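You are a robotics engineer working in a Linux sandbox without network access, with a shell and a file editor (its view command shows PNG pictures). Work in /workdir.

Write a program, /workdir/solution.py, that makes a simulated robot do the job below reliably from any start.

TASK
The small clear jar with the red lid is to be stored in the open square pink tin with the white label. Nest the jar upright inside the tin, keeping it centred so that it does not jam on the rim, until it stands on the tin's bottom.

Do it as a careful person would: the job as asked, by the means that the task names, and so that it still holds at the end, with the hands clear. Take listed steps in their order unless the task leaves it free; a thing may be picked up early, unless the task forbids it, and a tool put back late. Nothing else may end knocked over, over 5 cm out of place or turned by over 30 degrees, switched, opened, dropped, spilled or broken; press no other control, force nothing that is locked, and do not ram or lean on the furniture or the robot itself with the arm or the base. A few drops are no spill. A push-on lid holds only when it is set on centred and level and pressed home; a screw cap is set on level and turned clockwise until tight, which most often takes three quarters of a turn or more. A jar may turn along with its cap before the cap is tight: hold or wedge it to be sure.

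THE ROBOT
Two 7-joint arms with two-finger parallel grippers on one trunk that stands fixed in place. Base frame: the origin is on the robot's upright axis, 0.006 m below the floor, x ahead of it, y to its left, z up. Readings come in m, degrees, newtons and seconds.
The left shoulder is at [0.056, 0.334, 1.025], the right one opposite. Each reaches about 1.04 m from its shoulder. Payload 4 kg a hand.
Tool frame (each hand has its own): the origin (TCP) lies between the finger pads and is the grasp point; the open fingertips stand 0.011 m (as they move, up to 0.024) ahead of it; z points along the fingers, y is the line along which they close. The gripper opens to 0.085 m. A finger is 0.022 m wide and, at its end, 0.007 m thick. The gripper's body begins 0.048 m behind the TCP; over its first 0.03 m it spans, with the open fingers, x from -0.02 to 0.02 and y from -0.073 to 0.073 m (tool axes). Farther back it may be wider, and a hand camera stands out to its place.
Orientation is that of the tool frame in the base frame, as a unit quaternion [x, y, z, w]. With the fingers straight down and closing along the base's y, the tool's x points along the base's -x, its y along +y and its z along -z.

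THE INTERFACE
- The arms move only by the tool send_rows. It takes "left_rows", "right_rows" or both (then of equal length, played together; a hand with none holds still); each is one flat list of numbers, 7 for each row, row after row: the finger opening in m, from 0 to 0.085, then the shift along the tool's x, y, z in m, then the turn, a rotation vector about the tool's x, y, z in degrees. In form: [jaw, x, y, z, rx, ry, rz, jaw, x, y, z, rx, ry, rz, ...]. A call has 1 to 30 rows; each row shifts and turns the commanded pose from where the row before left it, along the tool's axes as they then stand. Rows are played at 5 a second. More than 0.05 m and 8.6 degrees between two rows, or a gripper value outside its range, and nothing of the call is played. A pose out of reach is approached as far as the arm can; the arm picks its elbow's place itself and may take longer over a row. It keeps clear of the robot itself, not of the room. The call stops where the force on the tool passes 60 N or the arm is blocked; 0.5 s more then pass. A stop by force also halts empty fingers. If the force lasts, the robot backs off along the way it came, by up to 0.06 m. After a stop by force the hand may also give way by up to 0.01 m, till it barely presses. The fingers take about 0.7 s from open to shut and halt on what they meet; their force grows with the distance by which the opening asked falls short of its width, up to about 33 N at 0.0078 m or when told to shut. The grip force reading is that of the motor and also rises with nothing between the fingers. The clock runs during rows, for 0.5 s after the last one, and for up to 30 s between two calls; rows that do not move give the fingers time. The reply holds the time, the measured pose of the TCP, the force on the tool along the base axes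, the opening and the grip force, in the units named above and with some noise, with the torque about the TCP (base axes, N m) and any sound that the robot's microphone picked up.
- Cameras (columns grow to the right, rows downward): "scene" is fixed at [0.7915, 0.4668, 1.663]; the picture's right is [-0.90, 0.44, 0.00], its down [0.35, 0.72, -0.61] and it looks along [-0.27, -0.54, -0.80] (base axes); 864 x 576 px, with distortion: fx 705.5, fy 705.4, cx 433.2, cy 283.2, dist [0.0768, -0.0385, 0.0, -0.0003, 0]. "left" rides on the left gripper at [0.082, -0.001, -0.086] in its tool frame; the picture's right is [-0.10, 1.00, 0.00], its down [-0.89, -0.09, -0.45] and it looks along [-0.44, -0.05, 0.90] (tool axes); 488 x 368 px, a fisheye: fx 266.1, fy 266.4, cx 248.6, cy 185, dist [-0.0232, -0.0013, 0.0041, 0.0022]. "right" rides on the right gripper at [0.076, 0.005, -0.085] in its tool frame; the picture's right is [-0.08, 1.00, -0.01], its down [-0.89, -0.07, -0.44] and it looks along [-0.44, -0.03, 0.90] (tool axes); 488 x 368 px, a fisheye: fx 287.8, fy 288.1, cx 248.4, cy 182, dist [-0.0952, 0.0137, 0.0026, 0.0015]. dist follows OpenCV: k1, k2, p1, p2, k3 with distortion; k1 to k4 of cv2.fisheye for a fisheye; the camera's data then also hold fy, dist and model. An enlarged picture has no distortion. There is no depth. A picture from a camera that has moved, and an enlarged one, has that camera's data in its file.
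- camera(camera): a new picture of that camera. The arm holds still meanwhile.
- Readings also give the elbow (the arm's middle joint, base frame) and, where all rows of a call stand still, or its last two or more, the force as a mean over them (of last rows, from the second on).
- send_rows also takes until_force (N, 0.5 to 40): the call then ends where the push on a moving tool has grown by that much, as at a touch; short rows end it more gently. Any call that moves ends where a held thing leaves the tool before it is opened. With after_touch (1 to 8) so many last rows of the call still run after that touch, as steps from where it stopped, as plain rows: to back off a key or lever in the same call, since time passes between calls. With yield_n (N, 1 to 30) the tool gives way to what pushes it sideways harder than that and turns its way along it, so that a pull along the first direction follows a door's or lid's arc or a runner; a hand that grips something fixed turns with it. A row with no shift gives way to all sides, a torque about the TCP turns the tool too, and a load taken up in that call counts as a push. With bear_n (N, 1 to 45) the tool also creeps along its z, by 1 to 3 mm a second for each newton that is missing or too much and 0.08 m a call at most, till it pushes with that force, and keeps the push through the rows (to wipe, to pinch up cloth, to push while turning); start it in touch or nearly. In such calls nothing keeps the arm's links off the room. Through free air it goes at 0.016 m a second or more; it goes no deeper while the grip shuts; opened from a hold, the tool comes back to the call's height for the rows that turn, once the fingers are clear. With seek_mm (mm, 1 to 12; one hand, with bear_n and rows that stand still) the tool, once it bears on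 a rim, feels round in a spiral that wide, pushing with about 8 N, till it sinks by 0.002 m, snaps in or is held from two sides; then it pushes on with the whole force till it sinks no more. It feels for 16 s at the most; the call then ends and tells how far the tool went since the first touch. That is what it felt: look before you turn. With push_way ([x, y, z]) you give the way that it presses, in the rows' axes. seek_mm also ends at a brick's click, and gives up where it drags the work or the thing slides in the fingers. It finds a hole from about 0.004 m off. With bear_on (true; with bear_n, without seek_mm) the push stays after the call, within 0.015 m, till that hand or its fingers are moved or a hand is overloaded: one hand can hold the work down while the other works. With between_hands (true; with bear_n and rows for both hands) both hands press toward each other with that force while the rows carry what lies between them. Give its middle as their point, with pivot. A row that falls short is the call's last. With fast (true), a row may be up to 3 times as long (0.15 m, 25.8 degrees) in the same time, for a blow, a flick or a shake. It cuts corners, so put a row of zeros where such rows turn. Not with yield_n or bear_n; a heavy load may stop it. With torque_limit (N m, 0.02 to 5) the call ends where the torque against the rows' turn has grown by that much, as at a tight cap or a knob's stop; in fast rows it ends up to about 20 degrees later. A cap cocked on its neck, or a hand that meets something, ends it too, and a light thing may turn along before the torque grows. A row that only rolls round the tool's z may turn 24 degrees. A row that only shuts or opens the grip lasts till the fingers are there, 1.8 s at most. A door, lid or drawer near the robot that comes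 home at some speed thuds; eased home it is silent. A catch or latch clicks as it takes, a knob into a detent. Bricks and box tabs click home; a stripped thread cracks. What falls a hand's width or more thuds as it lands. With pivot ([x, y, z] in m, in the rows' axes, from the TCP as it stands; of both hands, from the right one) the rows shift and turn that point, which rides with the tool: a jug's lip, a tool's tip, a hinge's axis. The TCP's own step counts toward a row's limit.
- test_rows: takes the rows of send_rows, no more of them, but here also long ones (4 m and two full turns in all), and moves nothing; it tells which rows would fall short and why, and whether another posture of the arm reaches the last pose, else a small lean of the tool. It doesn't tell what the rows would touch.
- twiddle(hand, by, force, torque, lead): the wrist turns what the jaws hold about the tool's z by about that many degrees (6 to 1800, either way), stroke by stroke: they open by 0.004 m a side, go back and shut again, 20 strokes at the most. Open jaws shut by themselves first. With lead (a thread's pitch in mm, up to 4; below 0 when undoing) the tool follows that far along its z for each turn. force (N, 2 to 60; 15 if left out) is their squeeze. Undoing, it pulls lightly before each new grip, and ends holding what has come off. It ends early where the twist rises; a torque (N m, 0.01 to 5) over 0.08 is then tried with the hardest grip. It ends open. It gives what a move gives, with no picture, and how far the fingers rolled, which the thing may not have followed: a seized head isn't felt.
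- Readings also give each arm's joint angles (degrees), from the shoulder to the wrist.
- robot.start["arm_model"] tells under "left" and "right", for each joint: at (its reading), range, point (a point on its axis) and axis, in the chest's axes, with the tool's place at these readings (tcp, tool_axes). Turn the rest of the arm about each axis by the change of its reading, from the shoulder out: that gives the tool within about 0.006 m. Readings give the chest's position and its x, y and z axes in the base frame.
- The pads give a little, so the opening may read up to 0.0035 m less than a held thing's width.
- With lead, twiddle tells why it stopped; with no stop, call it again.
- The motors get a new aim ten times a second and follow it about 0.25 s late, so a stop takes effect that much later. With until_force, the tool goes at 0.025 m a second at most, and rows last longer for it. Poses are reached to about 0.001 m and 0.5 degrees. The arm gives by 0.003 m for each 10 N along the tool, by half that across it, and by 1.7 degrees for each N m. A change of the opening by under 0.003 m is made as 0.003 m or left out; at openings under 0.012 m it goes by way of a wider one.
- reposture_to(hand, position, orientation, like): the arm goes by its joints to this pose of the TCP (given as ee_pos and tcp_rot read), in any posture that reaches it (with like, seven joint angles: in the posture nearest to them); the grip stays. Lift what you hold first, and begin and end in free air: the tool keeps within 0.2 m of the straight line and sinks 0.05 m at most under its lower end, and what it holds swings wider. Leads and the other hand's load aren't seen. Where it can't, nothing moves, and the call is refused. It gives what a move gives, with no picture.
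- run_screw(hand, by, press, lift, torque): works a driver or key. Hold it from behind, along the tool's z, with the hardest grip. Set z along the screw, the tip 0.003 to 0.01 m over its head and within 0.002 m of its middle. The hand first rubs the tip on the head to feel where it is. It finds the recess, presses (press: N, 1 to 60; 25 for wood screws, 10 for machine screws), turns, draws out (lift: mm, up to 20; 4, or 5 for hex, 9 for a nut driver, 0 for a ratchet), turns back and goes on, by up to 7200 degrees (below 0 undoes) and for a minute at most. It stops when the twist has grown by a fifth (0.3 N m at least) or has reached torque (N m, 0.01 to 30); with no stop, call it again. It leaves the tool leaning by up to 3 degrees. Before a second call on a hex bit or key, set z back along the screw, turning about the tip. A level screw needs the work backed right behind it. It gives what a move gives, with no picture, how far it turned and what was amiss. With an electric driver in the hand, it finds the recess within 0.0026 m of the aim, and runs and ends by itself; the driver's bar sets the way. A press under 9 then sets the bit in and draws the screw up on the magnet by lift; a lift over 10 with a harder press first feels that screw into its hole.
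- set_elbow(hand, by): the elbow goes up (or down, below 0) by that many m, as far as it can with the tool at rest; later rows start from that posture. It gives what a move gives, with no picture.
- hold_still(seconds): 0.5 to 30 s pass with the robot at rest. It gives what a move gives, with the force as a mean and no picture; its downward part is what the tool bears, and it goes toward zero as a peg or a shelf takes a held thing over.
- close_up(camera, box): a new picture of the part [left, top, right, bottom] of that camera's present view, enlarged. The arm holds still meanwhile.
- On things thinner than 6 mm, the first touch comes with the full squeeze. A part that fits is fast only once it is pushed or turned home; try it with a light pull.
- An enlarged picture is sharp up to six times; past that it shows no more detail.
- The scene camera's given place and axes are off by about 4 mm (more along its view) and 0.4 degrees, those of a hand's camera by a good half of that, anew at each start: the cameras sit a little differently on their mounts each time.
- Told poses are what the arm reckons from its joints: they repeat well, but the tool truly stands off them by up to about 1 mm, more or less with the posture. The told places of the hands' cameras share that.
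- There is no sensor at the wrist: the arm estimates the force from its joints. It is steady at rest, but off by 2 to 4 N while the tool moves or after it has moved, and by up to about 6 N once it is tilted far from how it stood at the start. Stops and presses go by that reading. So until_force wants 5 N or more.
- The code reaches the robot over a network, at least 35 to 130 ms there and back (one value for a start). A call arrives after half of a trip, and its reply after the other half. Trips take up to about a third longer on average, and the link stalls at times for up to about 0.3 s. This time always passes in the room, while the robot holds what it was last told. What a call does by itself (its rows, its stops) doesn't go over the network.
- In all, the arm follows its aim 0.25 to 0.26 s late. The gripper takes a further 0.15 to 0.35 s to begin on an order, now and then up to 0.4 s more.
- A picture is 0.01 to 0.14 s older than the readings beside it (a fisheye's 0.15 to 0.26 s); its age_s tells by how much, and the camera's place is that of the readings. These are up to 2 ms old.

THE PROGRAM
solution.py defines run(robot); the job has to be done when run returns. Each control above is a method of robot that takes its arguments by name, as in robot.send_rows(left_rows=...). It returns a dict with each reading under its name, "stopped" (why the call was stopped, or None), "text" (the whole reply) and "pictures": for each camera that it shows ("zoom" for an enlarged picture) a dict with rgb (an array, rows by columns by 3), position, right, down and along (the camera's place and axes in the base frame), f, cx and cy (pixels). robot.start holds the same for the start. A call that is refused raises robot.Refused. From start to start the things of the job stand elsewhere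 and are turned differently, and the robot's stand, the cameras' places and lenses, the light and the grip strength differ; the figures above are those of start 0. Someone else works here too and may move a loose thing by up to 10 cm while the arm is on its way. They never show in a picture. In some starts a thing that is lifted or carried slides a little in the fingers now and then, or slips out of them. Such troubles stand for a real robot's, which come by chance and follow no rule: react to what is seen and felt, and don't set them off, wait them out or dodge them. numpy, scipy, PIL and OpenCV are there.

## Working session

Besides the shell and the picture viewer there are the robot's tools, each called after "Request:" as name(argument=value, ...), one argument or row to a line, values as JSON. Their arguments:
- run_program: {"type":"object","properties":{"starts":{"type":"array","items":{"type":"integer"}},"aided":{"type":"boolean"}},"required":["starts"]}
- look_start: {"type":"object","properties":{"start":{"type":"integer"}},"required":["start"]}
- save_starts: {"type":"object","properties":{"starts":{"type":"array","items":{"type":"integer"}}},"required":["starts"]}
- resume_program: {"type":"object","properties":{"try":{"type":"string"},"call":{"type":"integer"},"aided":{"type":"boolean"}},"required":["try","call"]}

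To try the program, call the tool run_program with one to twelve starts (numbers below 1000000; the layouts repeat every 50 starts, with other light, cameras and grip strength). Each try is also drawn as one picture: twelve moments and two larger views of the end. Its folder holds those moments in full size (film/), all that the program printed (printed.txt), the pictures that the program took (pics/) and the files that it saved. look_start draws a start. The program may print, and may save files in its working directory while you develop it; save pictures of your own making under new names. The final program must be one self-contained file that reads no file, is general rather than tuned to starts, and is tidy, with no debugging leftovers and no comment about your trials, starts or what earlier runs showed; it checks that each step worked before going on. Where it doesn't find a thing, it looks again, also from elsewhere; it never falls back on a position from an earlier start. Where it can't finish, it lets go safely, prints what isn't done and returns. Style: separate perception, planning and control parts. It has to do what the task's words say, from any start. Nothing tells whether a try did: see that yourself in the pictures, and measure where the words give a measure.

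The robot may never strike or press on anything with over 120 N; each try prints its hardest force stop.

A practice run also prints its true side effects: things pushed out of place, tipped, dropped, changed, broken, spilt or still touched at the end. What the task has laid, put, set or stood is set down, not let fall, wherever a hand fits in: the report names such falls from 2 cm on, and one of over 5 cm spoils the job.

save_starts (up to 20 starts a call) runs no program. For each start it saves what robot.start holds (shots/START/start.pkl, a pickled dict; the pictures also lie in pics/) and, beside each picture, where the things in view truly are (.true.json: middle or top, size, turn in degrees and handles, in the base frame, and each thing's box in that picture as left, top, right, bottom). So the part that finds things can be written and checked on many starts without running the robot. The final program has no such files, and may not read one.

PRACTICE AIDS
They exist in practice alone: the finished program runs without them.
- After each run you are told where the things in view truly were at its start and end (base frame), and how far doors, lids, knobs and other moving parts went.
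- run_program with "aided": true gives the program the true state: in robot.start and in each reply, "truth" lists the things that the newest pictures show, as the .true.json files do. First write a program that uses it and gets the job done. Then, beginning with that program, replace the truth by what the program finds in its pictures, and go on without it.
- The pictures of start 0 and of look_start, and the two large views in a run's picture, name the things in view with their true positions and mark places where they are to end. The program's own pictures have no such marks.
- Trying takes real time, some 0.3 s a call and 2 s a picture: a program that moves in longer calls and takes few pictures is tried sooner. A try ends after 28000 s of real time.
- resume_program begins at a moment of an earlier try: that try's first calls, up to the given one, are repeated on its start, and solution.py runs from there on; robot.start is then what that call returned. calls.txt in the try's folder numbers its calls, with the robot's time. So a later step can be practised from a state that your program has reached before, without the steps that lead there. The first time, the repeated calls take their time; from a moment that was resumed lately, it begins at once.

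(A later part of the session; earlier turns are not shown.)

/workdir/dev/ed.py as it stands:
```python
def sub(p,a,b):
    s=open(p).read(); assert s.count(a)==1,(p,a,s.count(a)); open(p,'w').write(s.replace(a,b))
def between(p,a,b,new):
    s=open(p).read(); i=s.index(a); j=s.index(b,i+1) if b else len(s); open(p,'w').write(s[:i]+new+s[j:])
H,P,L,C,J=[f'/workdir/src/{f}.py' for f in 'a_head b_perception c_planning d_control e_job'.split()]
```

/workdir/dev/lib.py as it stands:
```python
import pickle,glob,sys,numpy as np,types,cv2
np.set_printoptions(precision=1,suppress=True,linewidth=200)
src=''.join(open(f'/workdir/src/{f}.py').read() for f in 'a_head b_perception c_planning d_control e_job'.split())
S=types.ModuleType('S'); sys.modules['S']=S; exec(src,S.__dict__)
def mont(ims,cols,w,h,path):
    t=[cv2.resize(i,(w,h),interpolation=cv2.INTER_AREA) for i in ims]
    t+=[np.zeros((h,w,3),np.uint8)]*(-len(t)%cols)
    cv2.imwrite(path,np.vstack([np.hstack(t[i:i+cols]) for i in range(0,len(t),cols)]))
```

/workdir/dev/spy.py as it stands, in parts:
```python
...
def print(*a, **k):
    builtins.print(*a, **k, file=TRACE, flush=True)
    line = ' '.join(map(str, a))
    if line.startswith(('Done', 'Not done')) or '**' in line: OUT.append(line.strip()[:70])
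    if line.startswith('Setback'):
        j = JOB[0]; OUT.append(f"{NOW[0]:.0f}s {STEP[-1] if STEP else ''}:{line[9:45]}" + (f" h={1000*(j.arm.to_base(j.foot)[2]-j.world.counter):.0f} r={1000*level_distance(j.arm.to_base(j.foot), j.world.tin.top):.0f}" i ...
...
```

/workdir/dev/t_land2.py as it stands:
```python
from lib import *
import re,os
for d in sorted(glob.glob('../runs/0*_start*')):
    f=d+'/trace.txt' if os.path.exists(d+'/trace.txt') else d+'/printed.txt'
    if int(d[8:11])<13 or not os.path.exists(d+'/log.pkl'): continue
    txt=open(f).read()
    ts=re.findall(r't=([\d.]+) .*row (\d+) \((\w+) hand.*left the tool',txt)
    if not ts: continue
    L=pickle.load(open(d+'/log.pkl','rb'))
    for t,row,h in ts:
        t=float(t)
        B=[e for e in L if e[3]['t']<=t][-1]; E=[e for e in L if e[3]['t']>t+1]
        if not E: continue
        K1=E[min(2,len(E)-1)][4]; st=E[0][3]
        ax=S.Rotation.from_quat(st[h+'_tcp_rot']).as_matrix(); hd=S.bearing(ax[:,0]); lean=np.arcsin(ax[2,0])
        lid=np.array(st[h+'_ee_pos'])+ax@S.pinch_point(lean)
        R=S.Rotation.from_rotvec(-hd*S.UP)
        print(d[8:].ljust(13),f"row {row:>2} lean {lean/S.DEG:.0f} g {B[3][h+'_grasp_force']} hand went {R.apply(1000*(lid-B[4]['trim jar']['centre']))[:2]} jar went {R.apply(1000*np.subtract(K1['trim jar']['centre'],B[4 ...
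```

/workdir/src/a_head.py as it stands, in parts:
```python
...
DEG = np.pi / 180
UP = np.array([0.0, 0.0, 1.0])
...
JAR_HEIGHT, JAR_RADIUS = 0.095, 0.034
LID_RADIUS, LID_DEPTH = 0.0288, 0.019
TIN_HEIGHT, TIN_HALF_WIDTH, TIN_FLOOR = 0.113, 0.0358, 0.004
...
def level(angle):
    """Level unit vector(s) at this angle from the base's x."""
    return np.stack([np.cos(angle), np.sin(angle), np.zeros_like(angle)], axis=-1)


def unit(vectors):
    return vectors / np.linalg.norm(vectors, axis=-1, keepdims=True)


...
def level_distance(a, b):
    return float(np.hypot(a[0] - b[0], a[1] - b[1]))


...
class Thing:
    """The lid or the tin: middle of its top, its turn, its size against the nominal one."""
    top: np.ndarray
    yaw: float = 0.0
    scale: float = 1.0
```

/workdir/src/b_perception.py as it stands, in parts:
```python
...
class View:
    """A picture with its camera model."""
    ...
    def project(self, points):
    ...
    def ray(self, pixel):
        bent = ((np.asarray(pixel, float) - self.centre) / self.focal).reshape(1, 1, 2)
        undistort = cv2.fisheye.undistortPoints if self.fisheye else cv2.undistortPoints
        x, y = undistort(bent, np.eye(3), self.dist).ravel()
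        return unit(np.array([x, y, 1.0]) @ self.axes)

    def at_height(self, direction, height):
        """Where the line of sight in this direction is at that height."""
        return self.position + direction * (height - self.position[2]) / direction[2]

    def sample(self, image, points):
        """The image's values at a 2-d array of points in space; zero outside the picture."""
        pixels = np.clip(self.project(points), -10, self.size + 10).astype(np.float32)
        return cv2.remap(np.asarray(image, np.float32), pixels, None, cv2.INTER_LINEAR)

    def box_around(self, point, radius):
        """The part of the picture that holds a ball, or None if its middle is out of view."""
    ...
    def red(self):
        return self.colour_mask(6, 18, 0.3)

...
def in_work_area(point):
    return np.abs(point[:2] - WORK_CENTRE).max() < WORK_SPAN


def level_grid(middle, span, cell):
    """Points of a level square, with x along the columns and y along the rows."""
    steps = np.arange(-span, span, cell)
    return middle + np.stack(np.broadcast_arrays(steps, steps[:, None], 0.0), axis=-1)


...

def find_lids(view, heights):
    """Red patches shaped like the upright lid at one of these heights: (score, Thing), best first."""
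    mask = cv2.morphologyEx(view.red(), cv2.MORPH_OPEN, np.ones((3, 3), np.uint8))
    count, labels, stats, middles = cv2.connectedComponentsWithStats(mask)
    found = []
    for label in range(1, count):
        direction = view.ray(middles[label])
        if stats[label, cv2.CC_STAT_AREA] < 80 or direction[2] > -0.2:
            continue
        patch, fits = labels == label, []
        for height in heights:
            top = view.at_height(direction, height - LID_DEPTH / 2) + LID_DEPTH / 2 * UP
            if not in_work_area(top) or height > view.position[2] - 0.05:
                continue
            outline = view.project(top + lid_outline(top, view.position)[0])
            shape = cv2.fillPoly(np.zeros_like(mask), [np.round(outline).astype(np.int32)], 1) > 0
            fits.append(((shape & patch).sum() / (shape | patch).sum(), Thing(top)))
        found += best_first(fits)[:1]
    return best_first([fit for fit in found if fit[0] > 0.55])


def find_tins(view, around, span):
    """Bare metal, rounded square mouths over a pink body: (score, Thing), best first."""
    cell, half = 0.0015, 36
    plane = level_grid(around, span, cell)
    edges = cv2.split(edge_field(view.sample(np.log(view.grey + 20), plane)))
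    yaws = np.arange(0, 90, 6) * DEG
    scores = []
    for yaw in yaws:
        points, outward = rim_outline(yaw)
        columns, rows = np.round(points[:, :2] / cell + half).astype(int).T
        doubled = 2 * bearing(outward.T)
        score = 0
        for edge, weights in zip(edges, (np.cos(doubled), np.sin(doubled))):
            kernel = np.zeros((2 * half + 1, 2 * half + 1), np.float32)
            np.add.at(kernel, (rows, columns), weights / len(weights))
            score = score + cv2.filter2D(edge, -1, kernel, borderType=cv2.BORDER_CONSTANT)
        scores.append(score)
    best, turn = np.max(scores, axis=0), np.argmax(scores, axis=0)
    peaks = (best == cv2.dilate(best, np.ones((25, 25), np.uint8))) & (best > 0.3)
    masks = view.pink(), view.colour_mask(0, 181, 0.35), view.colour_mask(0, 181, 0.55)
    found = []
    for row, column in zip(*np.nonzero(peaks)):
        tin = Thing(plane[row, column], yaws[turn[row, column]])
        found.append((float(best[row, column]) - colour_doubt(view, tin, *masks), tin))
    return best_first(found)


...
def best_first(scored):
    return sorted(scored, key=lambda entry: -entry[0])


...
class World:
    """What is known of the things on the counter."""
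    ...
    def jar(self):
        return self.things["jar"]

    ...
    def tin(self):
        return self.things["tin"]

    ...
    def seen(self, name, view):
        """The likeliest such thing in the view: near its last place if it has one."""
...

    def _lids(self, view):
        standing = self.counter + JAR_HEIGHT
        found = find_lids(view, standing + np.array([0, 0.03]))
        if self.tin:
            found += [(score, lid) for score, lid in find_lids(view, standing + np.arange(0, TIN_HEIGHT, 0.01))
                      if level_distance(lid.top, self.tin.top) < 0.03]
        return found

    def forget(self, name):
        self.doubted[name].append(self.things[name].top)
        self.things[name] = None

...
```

Request:
run_program(
  starts=[212,221,5,105,160,161,215,218,227,3,26,164],
  aided=true,
)

```text
start 212: the program ran to its end; ended at 128 s after 115 calls; force stops 0; side effects: none; picture: runs/027_start212/film.png
truly, at the start (base frame, m): trim jar middle [0.725, 0.236, 0.84], turned 69.0 degrees; tea tin middle [0.736, -0.204, 0.849], turned 99.0 degrees
truly, at the end (base frame, m): trim jar middle [0.737, -0.206, 0.844], turned 73.0 degrees; tea tin middle [0.737, -0.206, 0.849], turned 100.0 degrees; teaspoon middle [0.764, -0.365, 0.8], turned -27.0 degrees; lid middle [0.917, -0.24, 0.802], turned -16.0 degrees; sponge middle [0.789, -0.013, 0.809]; lunch box lid middle [0.81, -0.618, 0.86], turned to -0.0 degrees (shut 0.0, open 105.0); kettle lid middle [1.044, -0.472, 1.007], turned to -0.0 degrees (shut 0.0, open 82.0); lunch box middle [0.811, -0.62, 0.814], turned -145.0 degrees; enamel mug middle [1.092, -0.155, 0.833], turned 90.0 degrees; kettle switch middle [0.967, -0.551, 0.831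], turned to 0.0 degrees (shut 0.0, open 14.0); kettle middle [1.052, -0.499, 0.906], turned -73.0 degrees
truly, parts that move: lunch box lid turns from 0 (shut) to 105 (open) degrees: -0 at the start, -0 to -0 on the way, -0 at the end; kettle lid turns from 0 (shut) to 82 (open) degrees: -0 at the start, -0 to -0 on the way, -0 at the end; kettle switch turns from 0 (shut) to 14 (open) degrees: 0 at the start, 0 to 0 on the way, 0 at the end
** t=36.0 trim jar moved [-52. -36.   0.] since t=33.1 | 37s grasp:the lid is not where it belongs at t | Done: the jar stands upright on the tin's bottom.

start 221: the program ran to its end; ended at 83 s after 63 calls; force stops 0; side effects: none; picture: runs/027_start221/film.png
truly, at the start (base frame, m): trim jar middle [0.362, 0.159, 0.854], turned -139.0 degrees; tea tin middle [0.49, -0.162, 0.863], turned 140.0 degrees; flask cup middle [0.518, 0.089, 1.038], turned -12.0 degrees; vacuum flask middle [0.518, 0.089, 0.933], turned -12.0 degrees; sponge middle [0.414, 0.025, 0.823]; teaspoon middle [0.386, -0.344, 0.814], turned -8.0 degrees
truly, at the end (base frame, m): trim jar middle [0.488, -0.161, 0.858], turned 166.0 degrees; tea tin middle [0.488, -0.161, 0.863], turned 139.0 degrees; sponge middle [0.414, 0.025, 0.823]; teaspoon middle [0.386, -0.344, 0.814], turned -8.0 degrees; flask cup middle [0.518, 0.089, 1.038], turned -12.0 degrees; lid middle [0.57, -0.319, 0.815], turned -49.0 degrees; vacuum flask middle [0.518, 0.089, 0.933], turned -12.0 degrees; enamel mug middle [0.799, -0.061, 0.846], turned 24.0 degrees; enamel mug middle [0.793, -0.227, 0.846], turned 117.0 degrees
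truly, parts that move: kettle lid turns from 0 (shut) to 82 (open) degrees: -0 at the start, -0 to -0 on the way, -0 at the end
Done: the jar stands upright on the tin's bottom.

start 5: the program ran to its end; ended at 94 s after 85 calls; force stops 0; side effects: none; picture: runs/027_start5/film.png
truly, at the start (base frame, m): trim jar middle [0.4, 0.223, 0.849], turned 122.0 degrees; tea tin middle [0.438, -0.202, 0.858], turned 95.0 degrees; flask cup middle [0.506, 0.147, 1.034], turned -14.0 degrees; vacuum flask middle [0.506, 0.147, 0.928], turned -14.0 degrees; sponge middle [0.351, 0.061, 0.818]; lid middle [0.552, -0.19, 0.811], turned -55.0 degrees
truly, at the end (base frame, m): trim jar middle [0.438, -0.202, 0.853], turned 140.0 degrees; tea tin middle [0.438, -0.202, 0.858], turned 95.0 degrees; teaspoon middle [0.368, -0.348, 0.809], turned -26.0 degrees; lid middle [0.552, -0.19, 0.811], turned -55.0 degrees; kettle lid middle [0.679, -0.417, 1.016], turned to -0.0 degrees (shut 0.0, open 82.0); sponge middle [0.351, 0.061, 0.818]; enamel mug middle [0.702, -0.196, 0.842], turned 141.0 degrees; kettle middle [0.689, -0.443, 0.916], turned -69.0 degrees; kettle switch middle [0.607, -0.5, 0.84], turned to 0.0 degrees (shut 0.0, open 14.0); kettle base middle [0.677, -0.413, 0.813], turned -69.0 degrees; flask cup middle [0.506, 0.147, 1.034], turned -14.0 degrees; lunch box lid middle [0.447, -0.609, 0.869], turned to -0.0 degrees (shut 0.0, open 105.0); vacuum flask middle [0.506, 0.147, 0.928], turned -14.0 degrees; lunch box middle [0.449, -0.608, 0.823], turned -56.0 degrees
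truly, parts that move: kettle lid turns from 0 (shut) to 82 (open) degrees: -0 at the start, -0 to -0 on the way, -0 at the end; kettle switch turns from 0 (shut) to 14 (open) degrees: 0 at the start, 0 to 0 on the way, 0 at the end; lunch box lid turns from 0 (shut) to 105 (open) degrees: -0 at the start, -0 to -0 on the way, -0 at the end
Done: the jar stands upright on the tin's bottom.

start 105: the program ran to its end; ended at 276 s after 236 calls; force stops 0; side effects: jar tipped; picture: runs/027_start105/film.png
truly, at the start (base frame, m): trim jar middle [0.4, 0.223, 0.849], turned 122.0 degrees; tea tin middle [0.438, -0.202, 0.858], turned 95.0 degrees; flask cup middle [0.506, 0.147, 1.034], turned -14.0 degrees; vacuum flask middle [0.506, 0.147, 0.928], turned -14.0 degrees; sponge middle [0.351, 0.061, 0.818]; lid middle [0.552, -0.19, 0.811], turned -55.0 degrees
truly, at the end (base frame, m): trim jar middle [0.308, 0.219, 0.836], turned -156.0 degrees; tea tin middle [0.438, -0.202, 0.858], turned 95.0 degrees; kettle lid middle [0.679, -0.417, 1.016], turned to -0.0 degrees (shut 0.0, open 82.0); flask cup middle [0.506, 0.147, 1.034], turned -14.0 degrees; lid middle [0.552, -0.19, 0.811], turned -55.0 degrees; enamel mug middle [0.702, -0.196, 0.842], turned 141.0 degrees; vacuum flask middle [0.506, 0.147, 0.928], turned -14.0 degrees; teaspoon middle [0.368, -0.348, 0.809], turned -26.0 degrees
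truly, parts that move: lunch box lid turns from 0 (shut) to 105 (open) degrees: -0 at the start, -0 to -0 on the way, -0 at the end; kettle lid turns from 0 (shut) to 82 (open) degrees: -0 at the start, -0 to -0 on the way, -0 at the end; kettle switch turns from 0 (shut) to 14 (open) degrees: 0 at the start, 0 to 0 on the way, 0 at the end
62s carry:the jar is not in the fingers. h=45 r=307 | 85s measure:the jar is not where it seemed to be | 111s measure:the jar is not where it seemed to be | 148s measure:the jar is not where it seemed to be | 177s measure:the jar is not where it seemed to be | 209s survey:no upright jar is to be seen. | 242s survey:no upright jar is to be seen. | 274s survey:no upright jar is to be seen. | Not done: the jar does not stand in the tin, as no upright jar is to b

start 160: the program ran to its end; ended at 130 s after 116 calls; force stops 0; side effects: none; picture: runs/027_start160/film.png
truly, at the start (base frame, m): trim jar middle [0.567, 0.147, 0.838], turned -176.0 degrees; tea tin middle [0.795, -0.142, 0.847], turned 142.0 degrees; flask cup middle [0.618, 0.28, 1.023], turned 22.0 degrees; vacuum flask middle [0.618, 0.28, 0.917], turned 22.0 degrees; sponge middle [0.669, 0.034, 0.807]
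truly, at the end (base frame, m): trim jar middle [0.793, -0.142, 0.842], turned 149.0 degrees; tea tin middle [0.793, -0.142, 0.847], turned 141.0 degrees; teaspoon middle [0.859, -0.278, 0.798], turned 103.0 degrees; lid middle [0.885, -0.033, 0.8], turned 9.0 degrees; sponge middle [0.669, 0.034, 0.807]; tap spout middle [0.475, 0.852, 1.121], turned to 0.0 degrees (shut 0.0, open 60.0); kettle middle [1.169, -0.15, 0.905], turned -30.0 degrees; flask cup middle [0.618, 0.28, 1.023], turned 22.0 degrees; kettle switch middle [1.142, -0.246, 0.829], turned to 0.0 degrees (shut 0.0, open 14.0); kettle base middle [1.142, -0.134, 0.802], turned -30.0 degrees
truly, parts that move: tap spout turns from 0 (shut) to 60 (open) degrees: 0 at the start, 0 to 0 on the way, 0 at the end; kettle lid turns from 0 (shut) to 82 (open) degrees: -0 at the start, -0 to -0 on the way, -0 at the end; kettle switch turns from 0 (shut) to 14 (open) degrees: 0 at the start, 0 to 0 on the way, 0 at the end; lunch box lid turns from 0 (shut) to 105 (open) degrees: -0 at the start, -0 to -0 on the way, -0 at the end
44s carry:the jar is not in the fingers. h=45 r=368 | Done: the jar stands upright on the tin's bottom.

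start 161: the program ran to its end; ended at 149 s after 125 calls; force stops 0; side effects: none; picture: runs/027_start161/film.png
truly, at the start (base frame, m): trim jar middle [0.768, 0.194, 0.845], turned -149.0 degrees; tea tin middle [0.751, -0.095, 0.854], turned -60.0 degrees
truly, at the end (base frame, m): trim jar middle [0.754, -0.095, 0.849], turned -160.0 degrees; tea tin middle [0.754, -0.095, 0.854], turned -61.0 degrees; sponge middle [0.731, 0.074, 0.814]; flask cup middle [0.93, 0.081, 1.03], turned -2.0 degrees; vacuum flask middle [0.93, 0.081, 0.924], turned -2.0 degrees; teaspoon middle [0.759, -0.332, 0.805], turned 51.0 degrees; lid middle [0.888, -0.262, 0.807], turned 31.0 degrees; enamel mug middle [1.092, -0.019, 0.838], turned 46.0 degrees
54s carry:the jar is not in the fingers. h=45 r=289 | Done: the jar stands upright on the tin's bottom.

start 215: the program ran to its end; ended at 79 s after 63 calls; force stops 0; side effects: none; picture: runs/027_start215/film.png
truly, at the start (base frame, m): trim jar middle [0.526, 0.116, 0.84], turned 44.0 degrees; tea tin middle [0.815, -0.111, 0.849], turned -101.0 degrees; flask cup middle [0.666, 0.346, 1.025], turned 25.0 degrees; vacuum flask middle [0.666, 0.346, 0.919], turned 25.0 degrees
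truly, at the end (base frame, m): trim jar middle [0.815, -0.111, 0.844], turned 33.0 degrees; tea tin middle [0.815, -0.111, 0.849], turned -102.0 degrees; teaspoon middle [0.926, -0.121, 0.8], turned 51.0 degrees; lid middle [0.948, 0.025, 0.802], turned -9.0 degrees; sponge middle [0.719, 0.127, 0.809]
truly, parts that move: tap spout turns from 0 (shut) to 60 (open) degrees: 0 at the start, 0 to 0 on the way, 0 at the end; kettle lid turns from 0 (shut) to 82 (open) degrees: -0 at the start, -0 to -0 on the way, -0 at the end; kettle switch turns from 0 (shut) to 14 (open) degrees: 0 at the start, 0 to 0 on the way, 0 at the end; lunch box lid turns from 0 (shut) to 105 (open) degrees: -0 at the start, -0 to -0 on the way, -0 at the end
Done: the jar stands upright on the tin's bottom.

start 218: the program ran to its end; ended at 138 s after 119 calls; force stops 0; side effects: none; picture: runs/027_start218/film.png
truly, at the start (base frame, m): trim jar middle [0.864, 0.249, 0.85], turned -90.0 degrees; tea tin middle [0.812, -0.096, 0.859], turned -42.0 degrees
truly, at the end (base frame, m): trim jar middle [0.814, -0.096, 0.854], turned -87.0 degrees; tea tin middle [0.814, -0.096, 0.859], turned -41.0 degrees; sponge middle [0.791, 0.07, 0.818]; teaspoon middle [0.806, -0.297, 0.809], turned -40.0 degrees; lid middle [0.998, -0.18, 0.811], turned -20.0 degrees; flask cup middle [1.0, 0.187, 1.034], turned 30.0 degrees; vacuum flask middle [1.0, 0.187, 0.929], turned 30.0 degrees; enamel mug middle [1.114, 0.013, 0.842], turned 125.0 degrees
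49s carry:the jar is not in the fingers. h=45 r=350 | Done: the jar stands upright on the tin's bottom.

start 227: the program ran to its end; ended at 168 s after 148 calls; force stops 0; side effects: none; picture: runs/027_start227/film.png
truly, at the start (base frame, m): trim jar middle [0.698, 0.197, 0.844], turned 164.0 degrees; tea tin middle [0.75, -0.027, 0.853], turned -31.0 degrees
truly, at the end (base frame, m): trim jar middle [0.752, -0.027, 0.848], turned 140.0 degrees; tea tin middle [0.752, -0.027, 0.853], turned -30.0 degrees; sponge middle [0.766, 0.12, 0.812]; flask cup middle [0.881, 0.136, 1.028], turned 23.0 degrees; vacuum flask middle [0.881, 0.136, 0.923], turned 23.0 degrees; lid middle [0.942, -0.198, 0.805], turned -48.0 degrees; teaspoon middle [0.786, -0.359, 0.803], turned -29.0 degrees
46s carry:the jar is not in the fingers. h=44 r=231 | 88s carry:the jar is not in the fingers. h=45 r=230 | Done: the jar stands upright on the tin's bottom.

start 3: the program ran to its end; ended at 115 s after 105 calls; force stops 0; side effects: none; picture: runs/027_start3/film.png
truly, at the start (base frame, m): trim jar middle [0.692, 0.193, 0.85], turned -54.0 degrees; tea tin middle [0.852, 0.003, 0.859], turned -101.0 degrees; sponge middle [0.697, 0.021, 0.819]
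truly, at the end (base frame, m): trim jar middle [0.855, 0.005, 0.854], turned -53.0 degrees; tea tin middle [0.855, 0.005, 0.859], turned -98.0 degrees; sponge middle [0.697, 0.021, 0.819]; lid middle [0.936, -0.221, 0.812], turned 52.0 degrees; flask cup middle [0.965, 0.213, 1.035], turned 36.0 degrees; enamel mug middle [1.075, 0.009, 0.843], turned 10.0 degrees; vacuum flask middle [0.965, 0.213, 0.929], turned 36.0 degrees; enamel mug middle [1.061, -0.173, 0.843], turned 105.0 degrees; teaspoon middle [0.702, -0.329, 0.81], turned 18.0 degrees; enamel mug middle [1.099, 0.162, 0.843], turned 9.0 degrees
Done: the jar stands upright on the tin's bottom.

start 26: the program ran to its end; ended at 168 s after 148 calls; force stops 0; side effects: none; picture: runs/027_start26/film.png
truly, at the start (base frame, m): trim jar middle [0.837, 0.151, 0.844], turned 176.0 degrees; tea tin middle [0.679, -0.2, 0.853], turned -2.0 degrees
truly, at the end (base frame, m): trim jar middle [0.679, -0.196, 0.848], turned -151.0 degrees; tea tin middle [0.679, -0.196, 0.853], turned 1.0 degrees; teaspoon middle [0.803, -0.388, 0.803], turned 48.0 degrees; lid middle [0.929, -0.302, 0.805], turned -59.0 degrees; sponge middle [0.758, 0.059, 0.813]; lunch box lid middle [0.692, -0.657, 0.863], turned to -0.0 degrees (shut 0.0, open 105.0)
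truly, parts that move: lunch box lid turns from 0 (shut) to 105 (open) degrees: -0 at the start, -0 to -0 on the way, -0 at the end
54s carry:the jar is not in the fingers. h=45 r=116 | Done: the jar stands upright on the tin's bottom.

start 164: the program ran to its end; ended at 137 s after 112 calls; force stops 0; side effects: none; picture: runs/027_start164/film.png
truly, at the start (base frame, m): trim jar middle [0.794, 0.258, 0.849], turned 81.0 degrees; tea tin middle [0.674, -0.061, 0.858], turned -98.0 degrees; sponge middle [0.678, 0.044, 0.818]
truly, at the end (base frame, m): trim jar middle [0.673, -0.058, 0.853], turned 36.0 degrees; tea tin middle [0.673, -0.058, 0.858], turned -99.0 degrees; sponge middle [0.678, 0.044, 0.818]; teaspoon middle [0.724, -0.283, 0.809], turned 34.0 degrees; lid middle [0.93, -0.203, 0.811], turned 21.0 degrees; enamel mug middle [1.004, -0.006, 0.842], turned 82.0 degrees; flask cup middle [0.959, 0.228, 1.034], turned -10.0 degrees; vacuum flask middle [0.959, 0.228, 0.928], turned -10.0 degrees
56s carry:the jar is not in the fingers. h=45 r=223 | Done: the jar stands upright on the tin's bottom.
```

```bash
cd /workdir/dev && python3 t_land2.py | grep ^027; grep -v " fit " ../runs/027_start105/trace.txt | cut -c1-200 | head -12; grep -h untwist ../runs/027*/trace.txt | cut -c1-100 | head -40; python3 - <<'E'
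from lib import *
L=pickle.load(open('../runs/027_start105/log.pkl','rb'))
E=[e for e in L if e[3]['t']>62 and e[0]=='camera']
ims=[cv2.imread(glob.glob('../runs/027_start105/map*.png')[0])]+[np.array(e[2]['pictures'][e[1]['camera']]['rgb'])[...,::-1] for e in E[:5]]
print(E[0][3]['right_ee_pos'],E[0][3]['left_ee_pos'],E[2][4]['trim jar'],E[2][4]['sponge'])
mont(ims,3,488,368,'../pics/tip105.png')
E
```

```text
027_start105  row 14 lean 18 g 32.0 hand went [ -63.5 -118.5] jar went [-91.   13.7] tilt 90
027_start160  row  4 lean 27 g 22.8 hand went [0.3 0.3] jar went [ 3.1 -7.4] tilt 0
027_start161  row  4 lean 36 g 36.3 hand went [-0.5 -0.9] jar went [0. 0.] tilt 0
027_start164  row 10 lean 24 g 27.6 hand went [   7.  -121.7] jar went [ 26.4 -79.2] tilt 0
027_start218  row  4 lean 51 g 29.2 hand went [-0.2 -0.2] jar went [ 0.1 -1. ] tilt 0
027_start227  row  4 lean 33 g 21.4 hand went [ 0.2 -1.3] jar went [-1.4 -0.1] tilt 0
027_start227  row  4 lean 33 g 21.8 hand went [-0.8 -0.6] jar went [1.3 1.5] tilt 0
027_start26   row 23 lean 36 g 40.6 hand went [ -20.  -277.9] jar went [  -9.3 -239. ] tilt 0
t=2.8 survey jar err [ 1.4 -6.  -2. ] s=1.0000 tilt 0 tin err [-0.5 -6.  -2. ] s=1.0000 yaw 1.0 flask [49.8 14.4] [0.506, 0.147, 1.034]
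      re-aim, tracking error [0.3 0.3 0.3] q=[ 28.1  -2.6  11.4  81.7   0.5 100.8   0.4]
t=23.0 untwist left [ 28.1  -2.6  11.4  81.7   0.5 100.8   0.4] -17
t=23.0 choose_arm left lean 21 park -55
t=32.8 measure tin err [ 0.1 -0.3  0.2] s=0.9959 yaw -0.8 cam 0.72 [-0.1  1.5 -5.4]
t=42.0 measure jar err [ 1.2 -0.7  0.7] s=0.9944 tilt 0 cam 0.72 [-0.1  1.5 -5.4]
t=53.8 grasp 
   t=61.8 F=[0.1, 4.6, -0.4] o=0.0 stopped in row 14 (left hand): the held thing left the tool
Setback: the jar is not in the fingers.
t=67.3 release 
t=71.9 survey jar err [  50.8 -124.9   21.7] s=0.9944 tilt 90 tin err [-0.4 -3.8  0.2] s=0.9959 yaw 1.0 flask [51.4 15.2] [0.506, 0.147, 1.034]
t=73.6 untwist left [ 56.9   6.1   6.5 110.8  18.2  55.7 -70.2] 10
t=23.0 untwist left [ 28.1  -2.6  11.4  81.7   0.5 100.8   0.4] -17
t=73.6 untwist left [ 56.9   6.1   6.5 110.8  18.2  55.7 -70.2] 10
t=98.7 untwist right [-10.6  -2.    7.1  81.    0.2 101.1   0.4] -17
t=117.0 untwist right [12.3 12.8  8.8 85.6 -3.5 57.5  3.6] 6
t=133.4 untwist left [ -7.4  -2.1  10.1  81.1   0.5 101.    0.1] 17
t=164.7 untwist right [ -5.1  -2.4  12.2  81.7   0.7 100.6  -0.2] -17
t=183.5 untwist right [12.7  7.6 11.6 86.5 -3.1 61.8  3.2] 4
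t=191.3 untwist right [42.7 25.9 -8.6 52.8  4.8 74.4 -2.2] 48
t=197.4 untwist right [33.8 33.7 -3.3 50.8  1.8 56.4 -0.3] 36
t=204.1 untwist right [15.6 24.   2.  55.5 -1.5 73.3  1.5] 15
t=217.6 untwist right [ 15.7  -2.4  -0.3  81.4  -0.2 100.9   1.3] 17
t=225.0 untwist right [ 38.8  27.  -16.4  52.1   9.5  75.2  -4.2] 48
t=231.2 untwist right [ 30.   34.6 -12.2  50.4   9.4  56.9  -3.9] 36
t=237.9 untwist right [10.8 24.6 -6.8 55.   3.8 73.6 -1.3] 15
t=248.2 untwist right [10.4  2.2 -9.9 82.1  0.4 71.8  0.6] 21
t=254.9 untwist right [ 36.7  27.5 -21.   52.   12.6  75.4  -6. ] 48
t=261.7 untwist right [ 28.3  34.9 -16.3  50.4  13.1  57.2  -5.6] 36
t=269.2 untwist right [  8.4  24.8 -11.3  55.2   6.2  73.3  -2.5] 15
t=12.2 untwist right [-19.4  18.2 -57.   84.3  15.2  85.7 142.5] 180
t=55.5 untwist right [ 37.8  37.9 -13.4  69.4  17.1  47.4 -17.7] 37
t=23.0 untwist left [ 24.1  -2.7   7.8  81.9   0.2 100.6   0.7] -17
t=66.2 untwist left [ 9.3 35.6 -2.7 75.9  2.9 32.9 -1.6] -11
t=23.2 untwist left [ 13.2  -3.1  -2.7  82.1  -0.1 100.8   1.1] -17
t=67.6 untwist left [17.6 45.6  5.1 50.  -2.8 60.4 -1.6] -12
t=12.5 untwist right [ 28.9   6.7  -6.1  70.6   0.7 102.7 145.1] 180
t=44.9 untwist right [ 49.1  56.9  29.   41.3 -33.8  44.8  14.8] 41
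t=12.6 untwist right [ -8.2  15.5 -43.3  73.3  10.6  95.2 147. ] 180
t=12.5 untwist left [ -6.4   8.7 -29.   87.1   4.2  85.3 157.3] -180
t=59.6 untwist left [ 4.  41.4 -2.4 75.1  3.  12.4 -1.1] -6
t=12.9 untwist right [ 29.3   5.8  -4.9  72.9   0.5 101.4 146. ] 180
t=12.7 untwist right [ 35.9   9.8  -1.2  67.3   0.4 102.9 142.8] 180
t=58.4 untwist right [ 45.3  54.4  20.3  38.9 -21.1  55.5   8.4] 40
t=99.3 untwist right [ 44.8  54.1  17.9  38.8 -18.2  55.7   7.1] 40
t=12.7 untwist left [ -20.2    5.4   29.7   75.1   -2.7  100.2 -130.9] 180
t=77.0 untwist right [-19.6  -2.2  -0.8  81.   -0.1 101.3   1.2] -17
t=12.7 untwist right [ 11.1  20.1 -27.7  73.1   9.2  88.9 142.5] 180
t=12.3 untwist right [ 39.6  12.8   0.1  66.1   0.  101.1 140.4] 180
[0.2305, -0.5719, 1.1958] [0.3582, 0.0938, 1.0066] {'name': 'trim jar', 'centre': [0.308, 0.219, 0.836], 'size': [0.068, 0.068, 0.095], 'yaw': -156.0, 'tilt': 90, 'foot_top_z': [0.795, 0.876]} {'name': 'sponge', 'centre': [0.35, 0.058, 0.818], 'corners': [[0.379, 0.104, 0.831], [0.297, 0.067, 0.805], [0.322, 0.012, 0.805], [0.403, 0.05, 0.831]], 'top_z': 0.833}
```

View /workdir/pics/tip105.png

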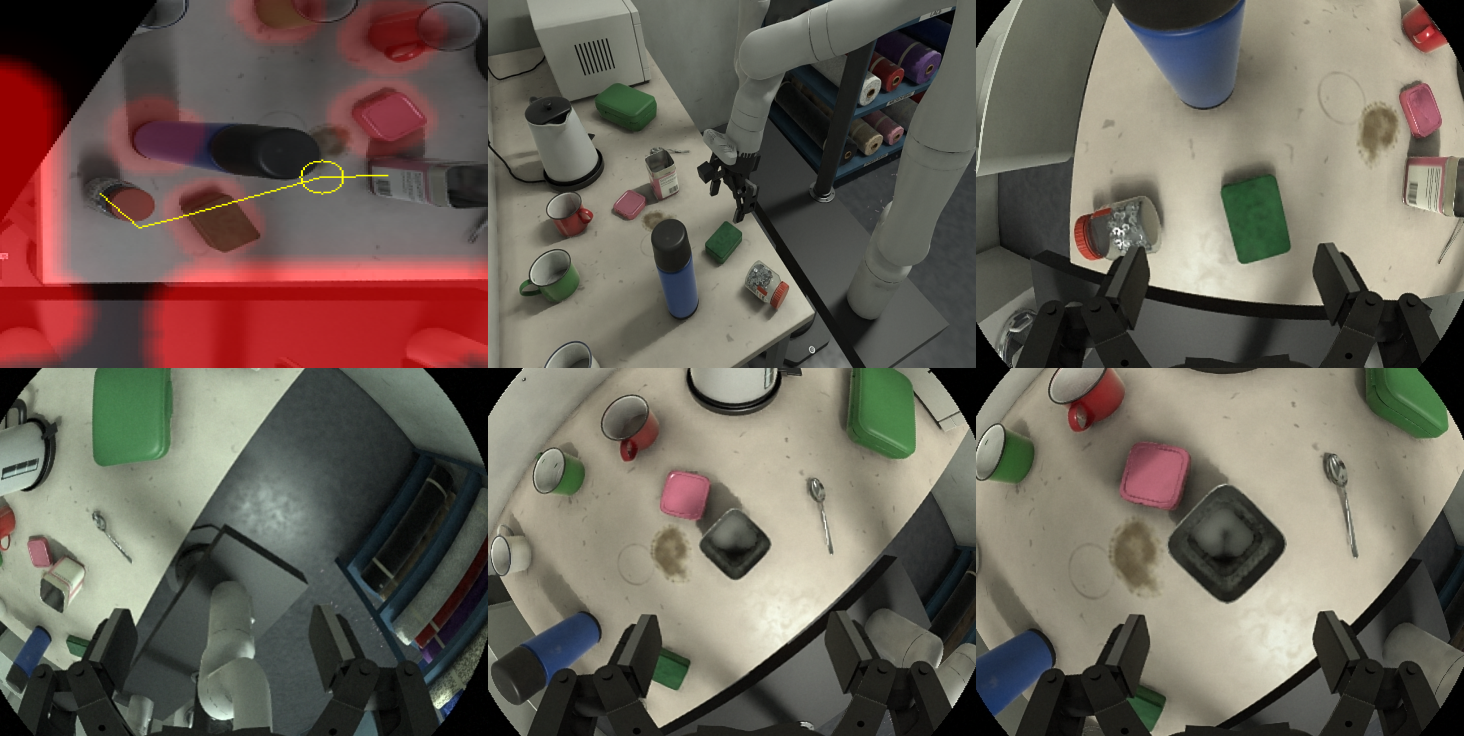

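```bash
cd /workdir/dev
cp -r ../src src_027; cat > lyingset.py <<'E'
from lib import *
import os
out=[];neg=[]
rng=np.random.default_rng(0)
for d in sorted(glob.glob('../runs/0*_start*')):
    if not os.path.exists(d+'/log.pkl') or int(d.split('/')[-1][:3])<21: continue
    L=pickle.load(open(d+'/log.pkl','rb')); seen=set()
    for name,k,rep,st,K in L:
        if name!='camera': continue
        J,T=K['trim jar'],K['tea tin']; p=rep['pictures'][k['camera']]; c=T['foot_top_z'][0]
        if not any(t['name']=='trim jar' for t in rep['truth']): continue
        key=tuple(np.round(p['position'],2))+tuple(np.round(J['centre'],2))
        if key in seen: continue
        seen.add(key); o=dict(d=d[8:],t=st['t'],cam=k['camera'],pic=p,jar=J,tin=T,counter=c)
        if J['tilt']>80 and abs(J['centre'][2]-c-.034)<.006: out.append(o)
        elif J['tilt']<3 and abs(J['foot_top_z'][0]-c)<.002 and rng.random()<.5: neg.append(o)
pickle.dump((out,neg),open('lying.pkl','wb')); print(len(out),len(neg))
ims=[]
for o in out:
    v=S.View(o['pic']); b=v.box_around(np.array(o['jar']['centre']),.075)
    if not b: continue
    im=v.rgb.clip(0,255).astype(np.uint8)[...,::-1].copy()
    crop=lambda a:cv2.resize(a[b[1]:b[3],b[0]:b[2]],(140,140))
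    im=crop(im); cs,_=cv2.findContours(crop(v.red()),cv2.RETR_LIST,cv2.CHAIN_APPROX_NONE); cv2.drawContours(im,cs,-1,(0,255,0),1); ims.append(im)
mont(ims[:80],10,140,140,'../pics/lying.png')
E
python3 lyingset.py
```

```text
92 460
```

View /workdir/pics/lying.png

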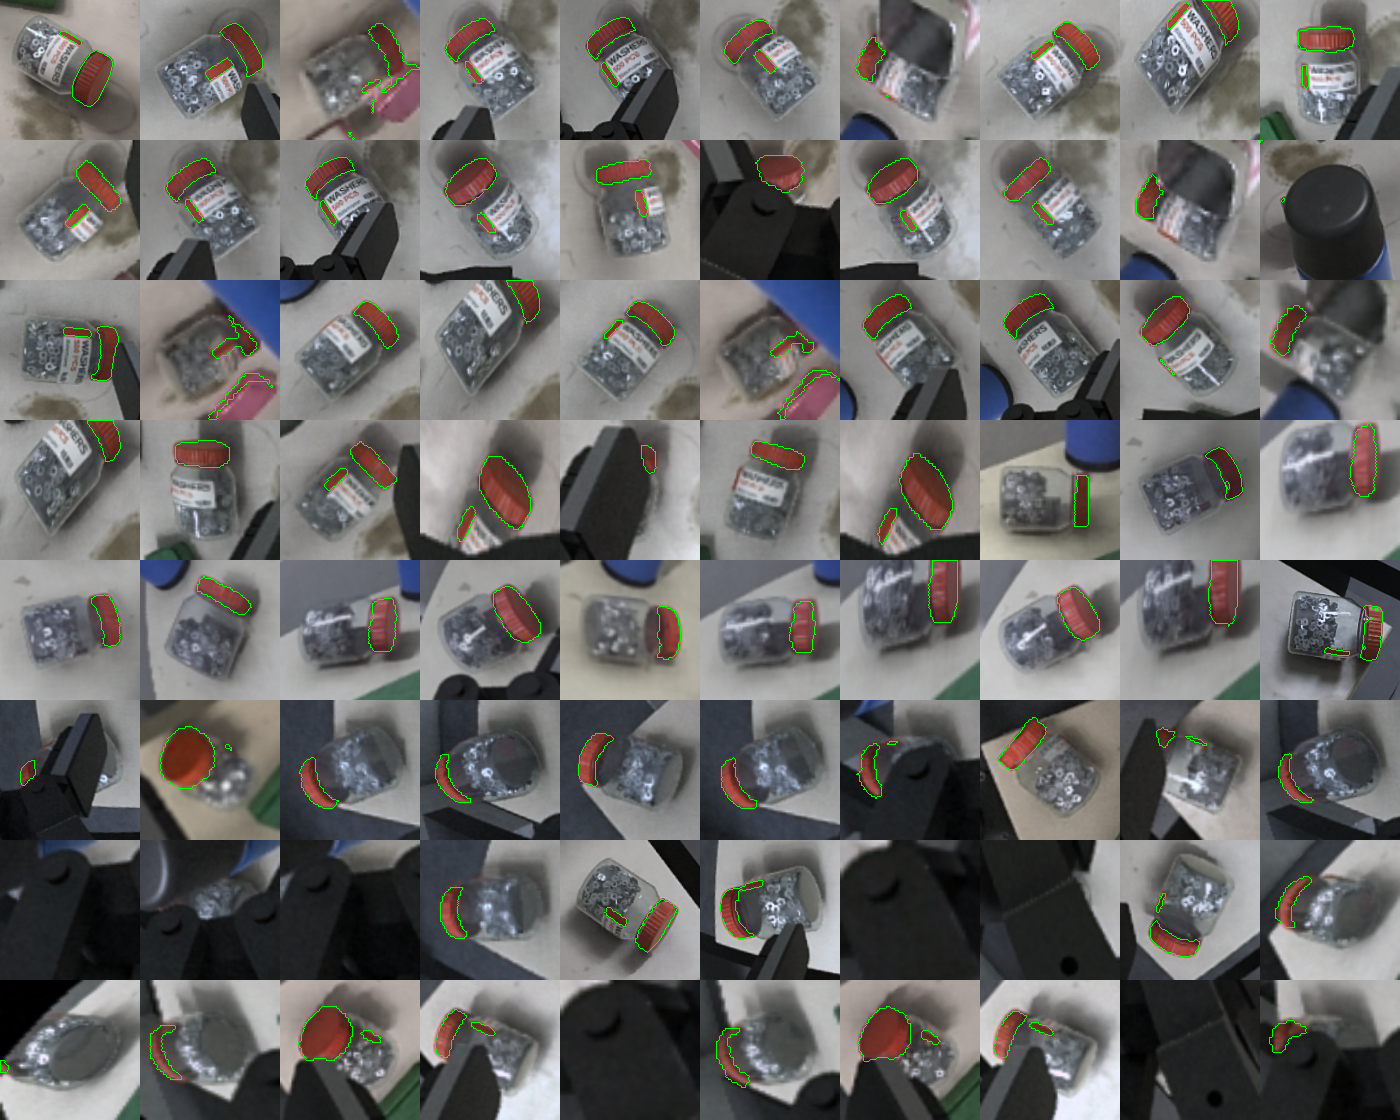

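```bash
cd /workdir/dev && python3 - <<'E'
from ed import *
sub(H,'''    """The lid or the tin: middle of its top, its turn, its size against the nominal one."""
    top: np.ndarray
    yaw: float = 0.0
    scale: float = 1.0
''','''    """The jar or the tin: middle of its top, its turn, its size against the nominal one."""
    top: np.ndarray
    yaw: float = 0.0
    scale: float = 1.0
    lying: bool = False

    @property
    def axis(self):
        """From its base toward its top."""
        return level(self.yaw) if self.lying else UP
''')
between(P,"def find_lids(","def find_tins(",'''def lid_silhouette(axis, sight):
    """The outline of the lid's red outside, seen along this line, as offsets from its middle."""
    across = unit(np.cross(axis, sight) + 1e-9)
    near = np.cross(axis, across)
    arc = LID_RADIUS * level(np.linspace(0, np.pi, 24)) + LID_DEPTH / 2 * UP
    return np.vstack([arc @ [across, near, -axis], arc @ [-across, np.copysign(1, axis @ sight) * near, axis]])


def match_lid(view, patch, guess):
    """How well a patch (columns, rows) matches a lid with the guess's height and axis: (score, Thing)."""
    height, centre = (guess.top - LID_DEPTH / 2 * guess.axis)[2], patch.mean(axis=0)
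    sight = view.ray(centre)
    middle = view.at_height(sight, height)
    if sight[2] > -0.2 or height > view.position[2] - 0.06 or not in_work_area(middle):
        return 0.0, guess
    outline = view.project(middle + lid_silhouette(guess.axis, sight))
    moments = cv2.moments(outline.astype(np.float32))
    shift = centre - np.array([moments["m10"], moments["m01"]]) / max(moments["m00"], 1e-6)
    shape = cv2.fillPoly(np.zeros(view.grey.shape, np.uint8), [np.round(outline + shift).astype(np.int32)], 1)
    shared = np.count_nonzero(shape[patch[:, 1], patch[:, 0]])
    top = view.at_height(view.ray(centre + shift), height) + LID_DEPTH / 2 * guess.axis
    return shared / (cv2.countNonZero(shape) + len(patch) - shared), replace(guess, top=top)


def speckle(view, jar):
    """How strongly the picture varies where the jar's contents should show."""
    light = np.log(view.sample(view.grey, level_grid(jar.top - 0.75 * JAR_HEIGHT * jar.axis, 0.018, 0.004)) + 20)
    return np.median(np.hypot(*np.gradient(light)))


def find_lids(view, guesses):
    """Red patches shaped like the lid, at the height and with the axis of a guess: (score, Thing), best first."""
    mask = cv2.morphologyEx(view.red(), cv2.MORPH_OPEN, np.ones((3, 3), np.uint8))
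    _, labels, stats, _ = cv2.connectedComponentsWithStats(mask)
    found = []
    for label in 1 + np.flatnonzero(stats[1:, cv2.CC_STAT_AREA] >= 80):
        patch = np.argwhere(labels.T == label)
        fits = [match_lid(view, patch, guess) for guess in guesses]
        found += best_first([(score - (np.interp(speckle(view, lid), (0.02, 0.06), (0.3, 0.05)) if lid.lying else 0), lid)
                             for score, lid in fits if score > 0.55])[:1]
    return best_first(found)


''')
between(P,"    def _lids(","    def forget(",'''    def _lids(self, view):
        standing = [Thing((self.counter + JAR_HEIGHT + rise) * UP) for rise in np.arange(0, TIN_HEIGHT, 0.01)]
        lying = [Thing((self.counter + JAR_RADIUS) * UP, yaw, lying=True) for yaw in np.arange(0, 360, 4) * DEG]
        found = find_lids(view, standing[:4:3] + lying)
        if self.tin:
            found += [(score, lid) for score, lid in find_lids(view, standing)
                      if level_distance(lid.top, self.tin.top) < 0.03]
        return found

''')
E
cat > t_lying.py <<'E'
from lib import *
from multiprocessing import Pool
import time
pos,neg=pickle.load(open('lying.pkl','rb'))
def one(o):
    v=S.View(o['pic']); w=S.World(); w.counter=o['counter']; t0=time.process_time()
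    f=w._lids(v); c=np.array(o['jar']['centre'])
    return [(round(s,2),t.lying,round(t.yaw/S.DEG),round(1000*np.linalg.norm(t.top-.0475*t.axis-c)),round(float(S.speckle(v,t)),3)) for s,t in f],time.process_time()-t0, np.arccos(S.unit(v.position-c)[2])/S.DEG, np.linalg.norm(v.position-c)
if __name__=='__main__':
    R=Pool(2).map(one,pos)
    for o,r in zip(pos,R): print(o['d'][4:],o['t'],o['cam'][0],f"{r[2]:.0f}d {r[3]:.2f}",' '.join(f"{s:.2f}{'L'+str(y) if l else 'U'}/{e}/{k}" for s,l,y,e,k in r[0][:3] if s>.6 or e<30))
    R=Pool(2).map(one,neg); print('time',max(r[1] for r in R))
    n=0
    for o,r in zip(neg,R):
        if any(l and s>.6 for s,l,y,e,k in r[0]): print('NEG',o['d'][4:],o['t'],o['cam'][0],' '.join(f"{s:.2f}{'L'+str(y) if l else 'U'}/{e}/{k}" for s,l,y,e,k in r[0][:3] if s>.6))
E
python3 t_lying.py > /tmp/ly.txt; grep -v NEG /tmp/ly.txt | awk 'NR%2' | cut -c1-110; grep -c NEG /tmp/ly.txt; grep NEG /tmp/ly.txt | head -30
```

```text
start5 60.5 s 43d 0.80 0.90L4/12/0.191
start5 62.7 l 58d 0.83 0.75L0/2/0.089
start5 77.2 l 31d 0.32 0.87L0/4/0.202 0.71U/227/0.033
start5 85.1 r 55d 0.77 0.76U/294/0.014 0.55L20/5/0.182
start5 98.5 r 33d 0.32 0.70U/228/0.023 0.70L356/5/0.199
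start5 114.4 r 24d 0.50 0.87L0/1/0.155 0.75U/227/0.04
start5 131.0 l 31d 0.31 0.86L4/6/0.063 0.73U/225/0.027
start5 152.5 l 29d 0.53 0.84L0/4/0.141 0.78U/209/0.034
start5 166.3 l 23d 0.49 0.83L8/9/0.173
start5 183.8 r 55d 0.76 0.80U/295/0.015 0.58L4/21/0.112
start105 112.5 r 17d 0.29 0.77L0/7/0.145 0.71L200/286/0.072
start105 119.4 r 29d 0.45 0.87L0/6/0.107
start105 127.4 r 10d 0.38 0.87L0/5/0.115 0.74U/223/0.037
start105 149.2 l 27d 0.44 0.86L4/8/0.095 0.62L176/302/0.061
start105 157.3 l 27d 0.42 0.85L4/9/0.164
start105 176.8 r 39d 0.34 0.67U/244/0.026 0.67L352/3/0.12
start105 191.3 r 20d 0.49 0.86L0/6/0.08 0.75U/226/0.051
start105 204.2 r 30d 0.53 
start105 227.0 r 26d 0.49 0.87L356/8/0.3
start212 56.7 r 12d 0.28 0.82L320/2/0.166 0.77U/272/0.01
start212 64.1 r 49d 0.58 0.74U/381/0.026 0.73L328/7/0.093
start212 72.5 r 21d 0.39 0.84L320/3/0.149 0.73U/299/0.019
start212 87.8 r 63d 0.50 0.80U/374/0.009 0.76L328/4/0.108
start212 106.5 r 51d 0.60 0.76U/288/0.007 0.74L316/7/0.084
start212 119.8 r 60d 0.49 0.82U/376/0.014 0.72L328/15/0.096
start212 134.6 r 46d 0.60 
start212 153.7 r 60d 0.49 0.81U/376/0.014 0.73L328/13/0.093
start221 101.6 r 32d 0.33 
start221 108.3 r 39d 0.51 0.65U/534/0.025 0.64L116/5/0.105
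start221 115.7 r 25d 0.42 0.82U/483/0.019 0.77L116/4/0.121
start221 134.3 r 49d 0.62 0.61L116/3/0.068
start221 162.8 r 20d 0.49 0.79U/499/0.027
start221 178.1 r 49d 0.63 
start221 213.1 r 37d 0.55 0.74L68/598/0.08
start221 227.1 r 38d 0.59 0.68L116/3/0.129
start105 70.6 l 29d 0.31 0.83U/482/0.023 0.53L104/10/0.122
start105 77.2 l 49d 0.60 
start105 85.3 l 21d 0.41 0.83L112/8/0.145
start105 106.6 r 59d 0.52 0.67U/532/0.026
start105 115.3 l 44d 0.61 0.83L120/9/0.204
start105 138.8 l 47d 0.58 0.61L168/591/0.061
start105 147.5 l 52d 0.61 
start105 176.7 r 56d 0.72 0.47L108/16/0.051
start105 188.4 r 25d 0.51 0.75L112/8/0.159 0.74U/511/0.046
start105 201.2 r 50d 0.72 0.63L64/44/0.065
start105 228.3 r 41d 0.59 
time 0.15247528799999976
23
NEG start1 1.2 l 0.76L92/91/0.098 0.66U/185/0.008
NEG start12 49.0 s 0.72U/464/0.028 0.71L76/78/0.074
NEG start2 48.9 r 0.82L348/76/0.094
NEG start1 1.2 l 0.76L92/91/0.098 0.66U/185/0.008
NEG start17 2.8 r 0.77L164/95/0.107 0.69U/412/0.006
NEG start17 57.2 l 0.86U/420/0.033 0.68L236/78/0.063
NEG start17 70.0 l 0.96U/3/0.052 0.66L136/477/0.065
NEG start7 19.3 l 0.69L236/53/0.161 0.67U/348/0.041
NEG start7 25.1 l 0.62U/337/0.096 0.61L52/26/0.194
NEG start150 1.2 l 0.96U/2/0.129 0.67L160/499/0.066
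NEG start157 18.5 l 0.71L224/53/0.127 0.71U/350/0.036
NEG start158 22.5 r 0.62L12/75/0.121
NEG start161 2.8 r 0.80U/394/0.008 0.74L148/88/0.072
NEG start162 0.0 s 0.96U/5/0.139 0.68L204/554/0.075
NEG start171 1.2 l 0.97U/1/0.015 0.81L204/589/0.063
NEG start174 1.4 l 0.96U/3/0.085 0.77L80/539/0.119
NEG start161 58.5 l 0.71L24/24/0.081
NEG start200 30.1 l 0.96U/2/0.057 0.64L112/468/0.108
NEG start206 30.7 l 0.93U/2/0.053 0.67L160/544/0.08
NEG start215 108.7 r 0.95U/4/0.133 0.62L252/335/0.077
NEG start215 123.5 r 0.92U/3/0.016 0.65L208/345/0.06
NEG start227 2.9 r 0.67L136/79/0.054 0.64U/415/0.012
NEG start26 30.3 l 0.97U/2/0.012 0.73L124/481/0.065
```

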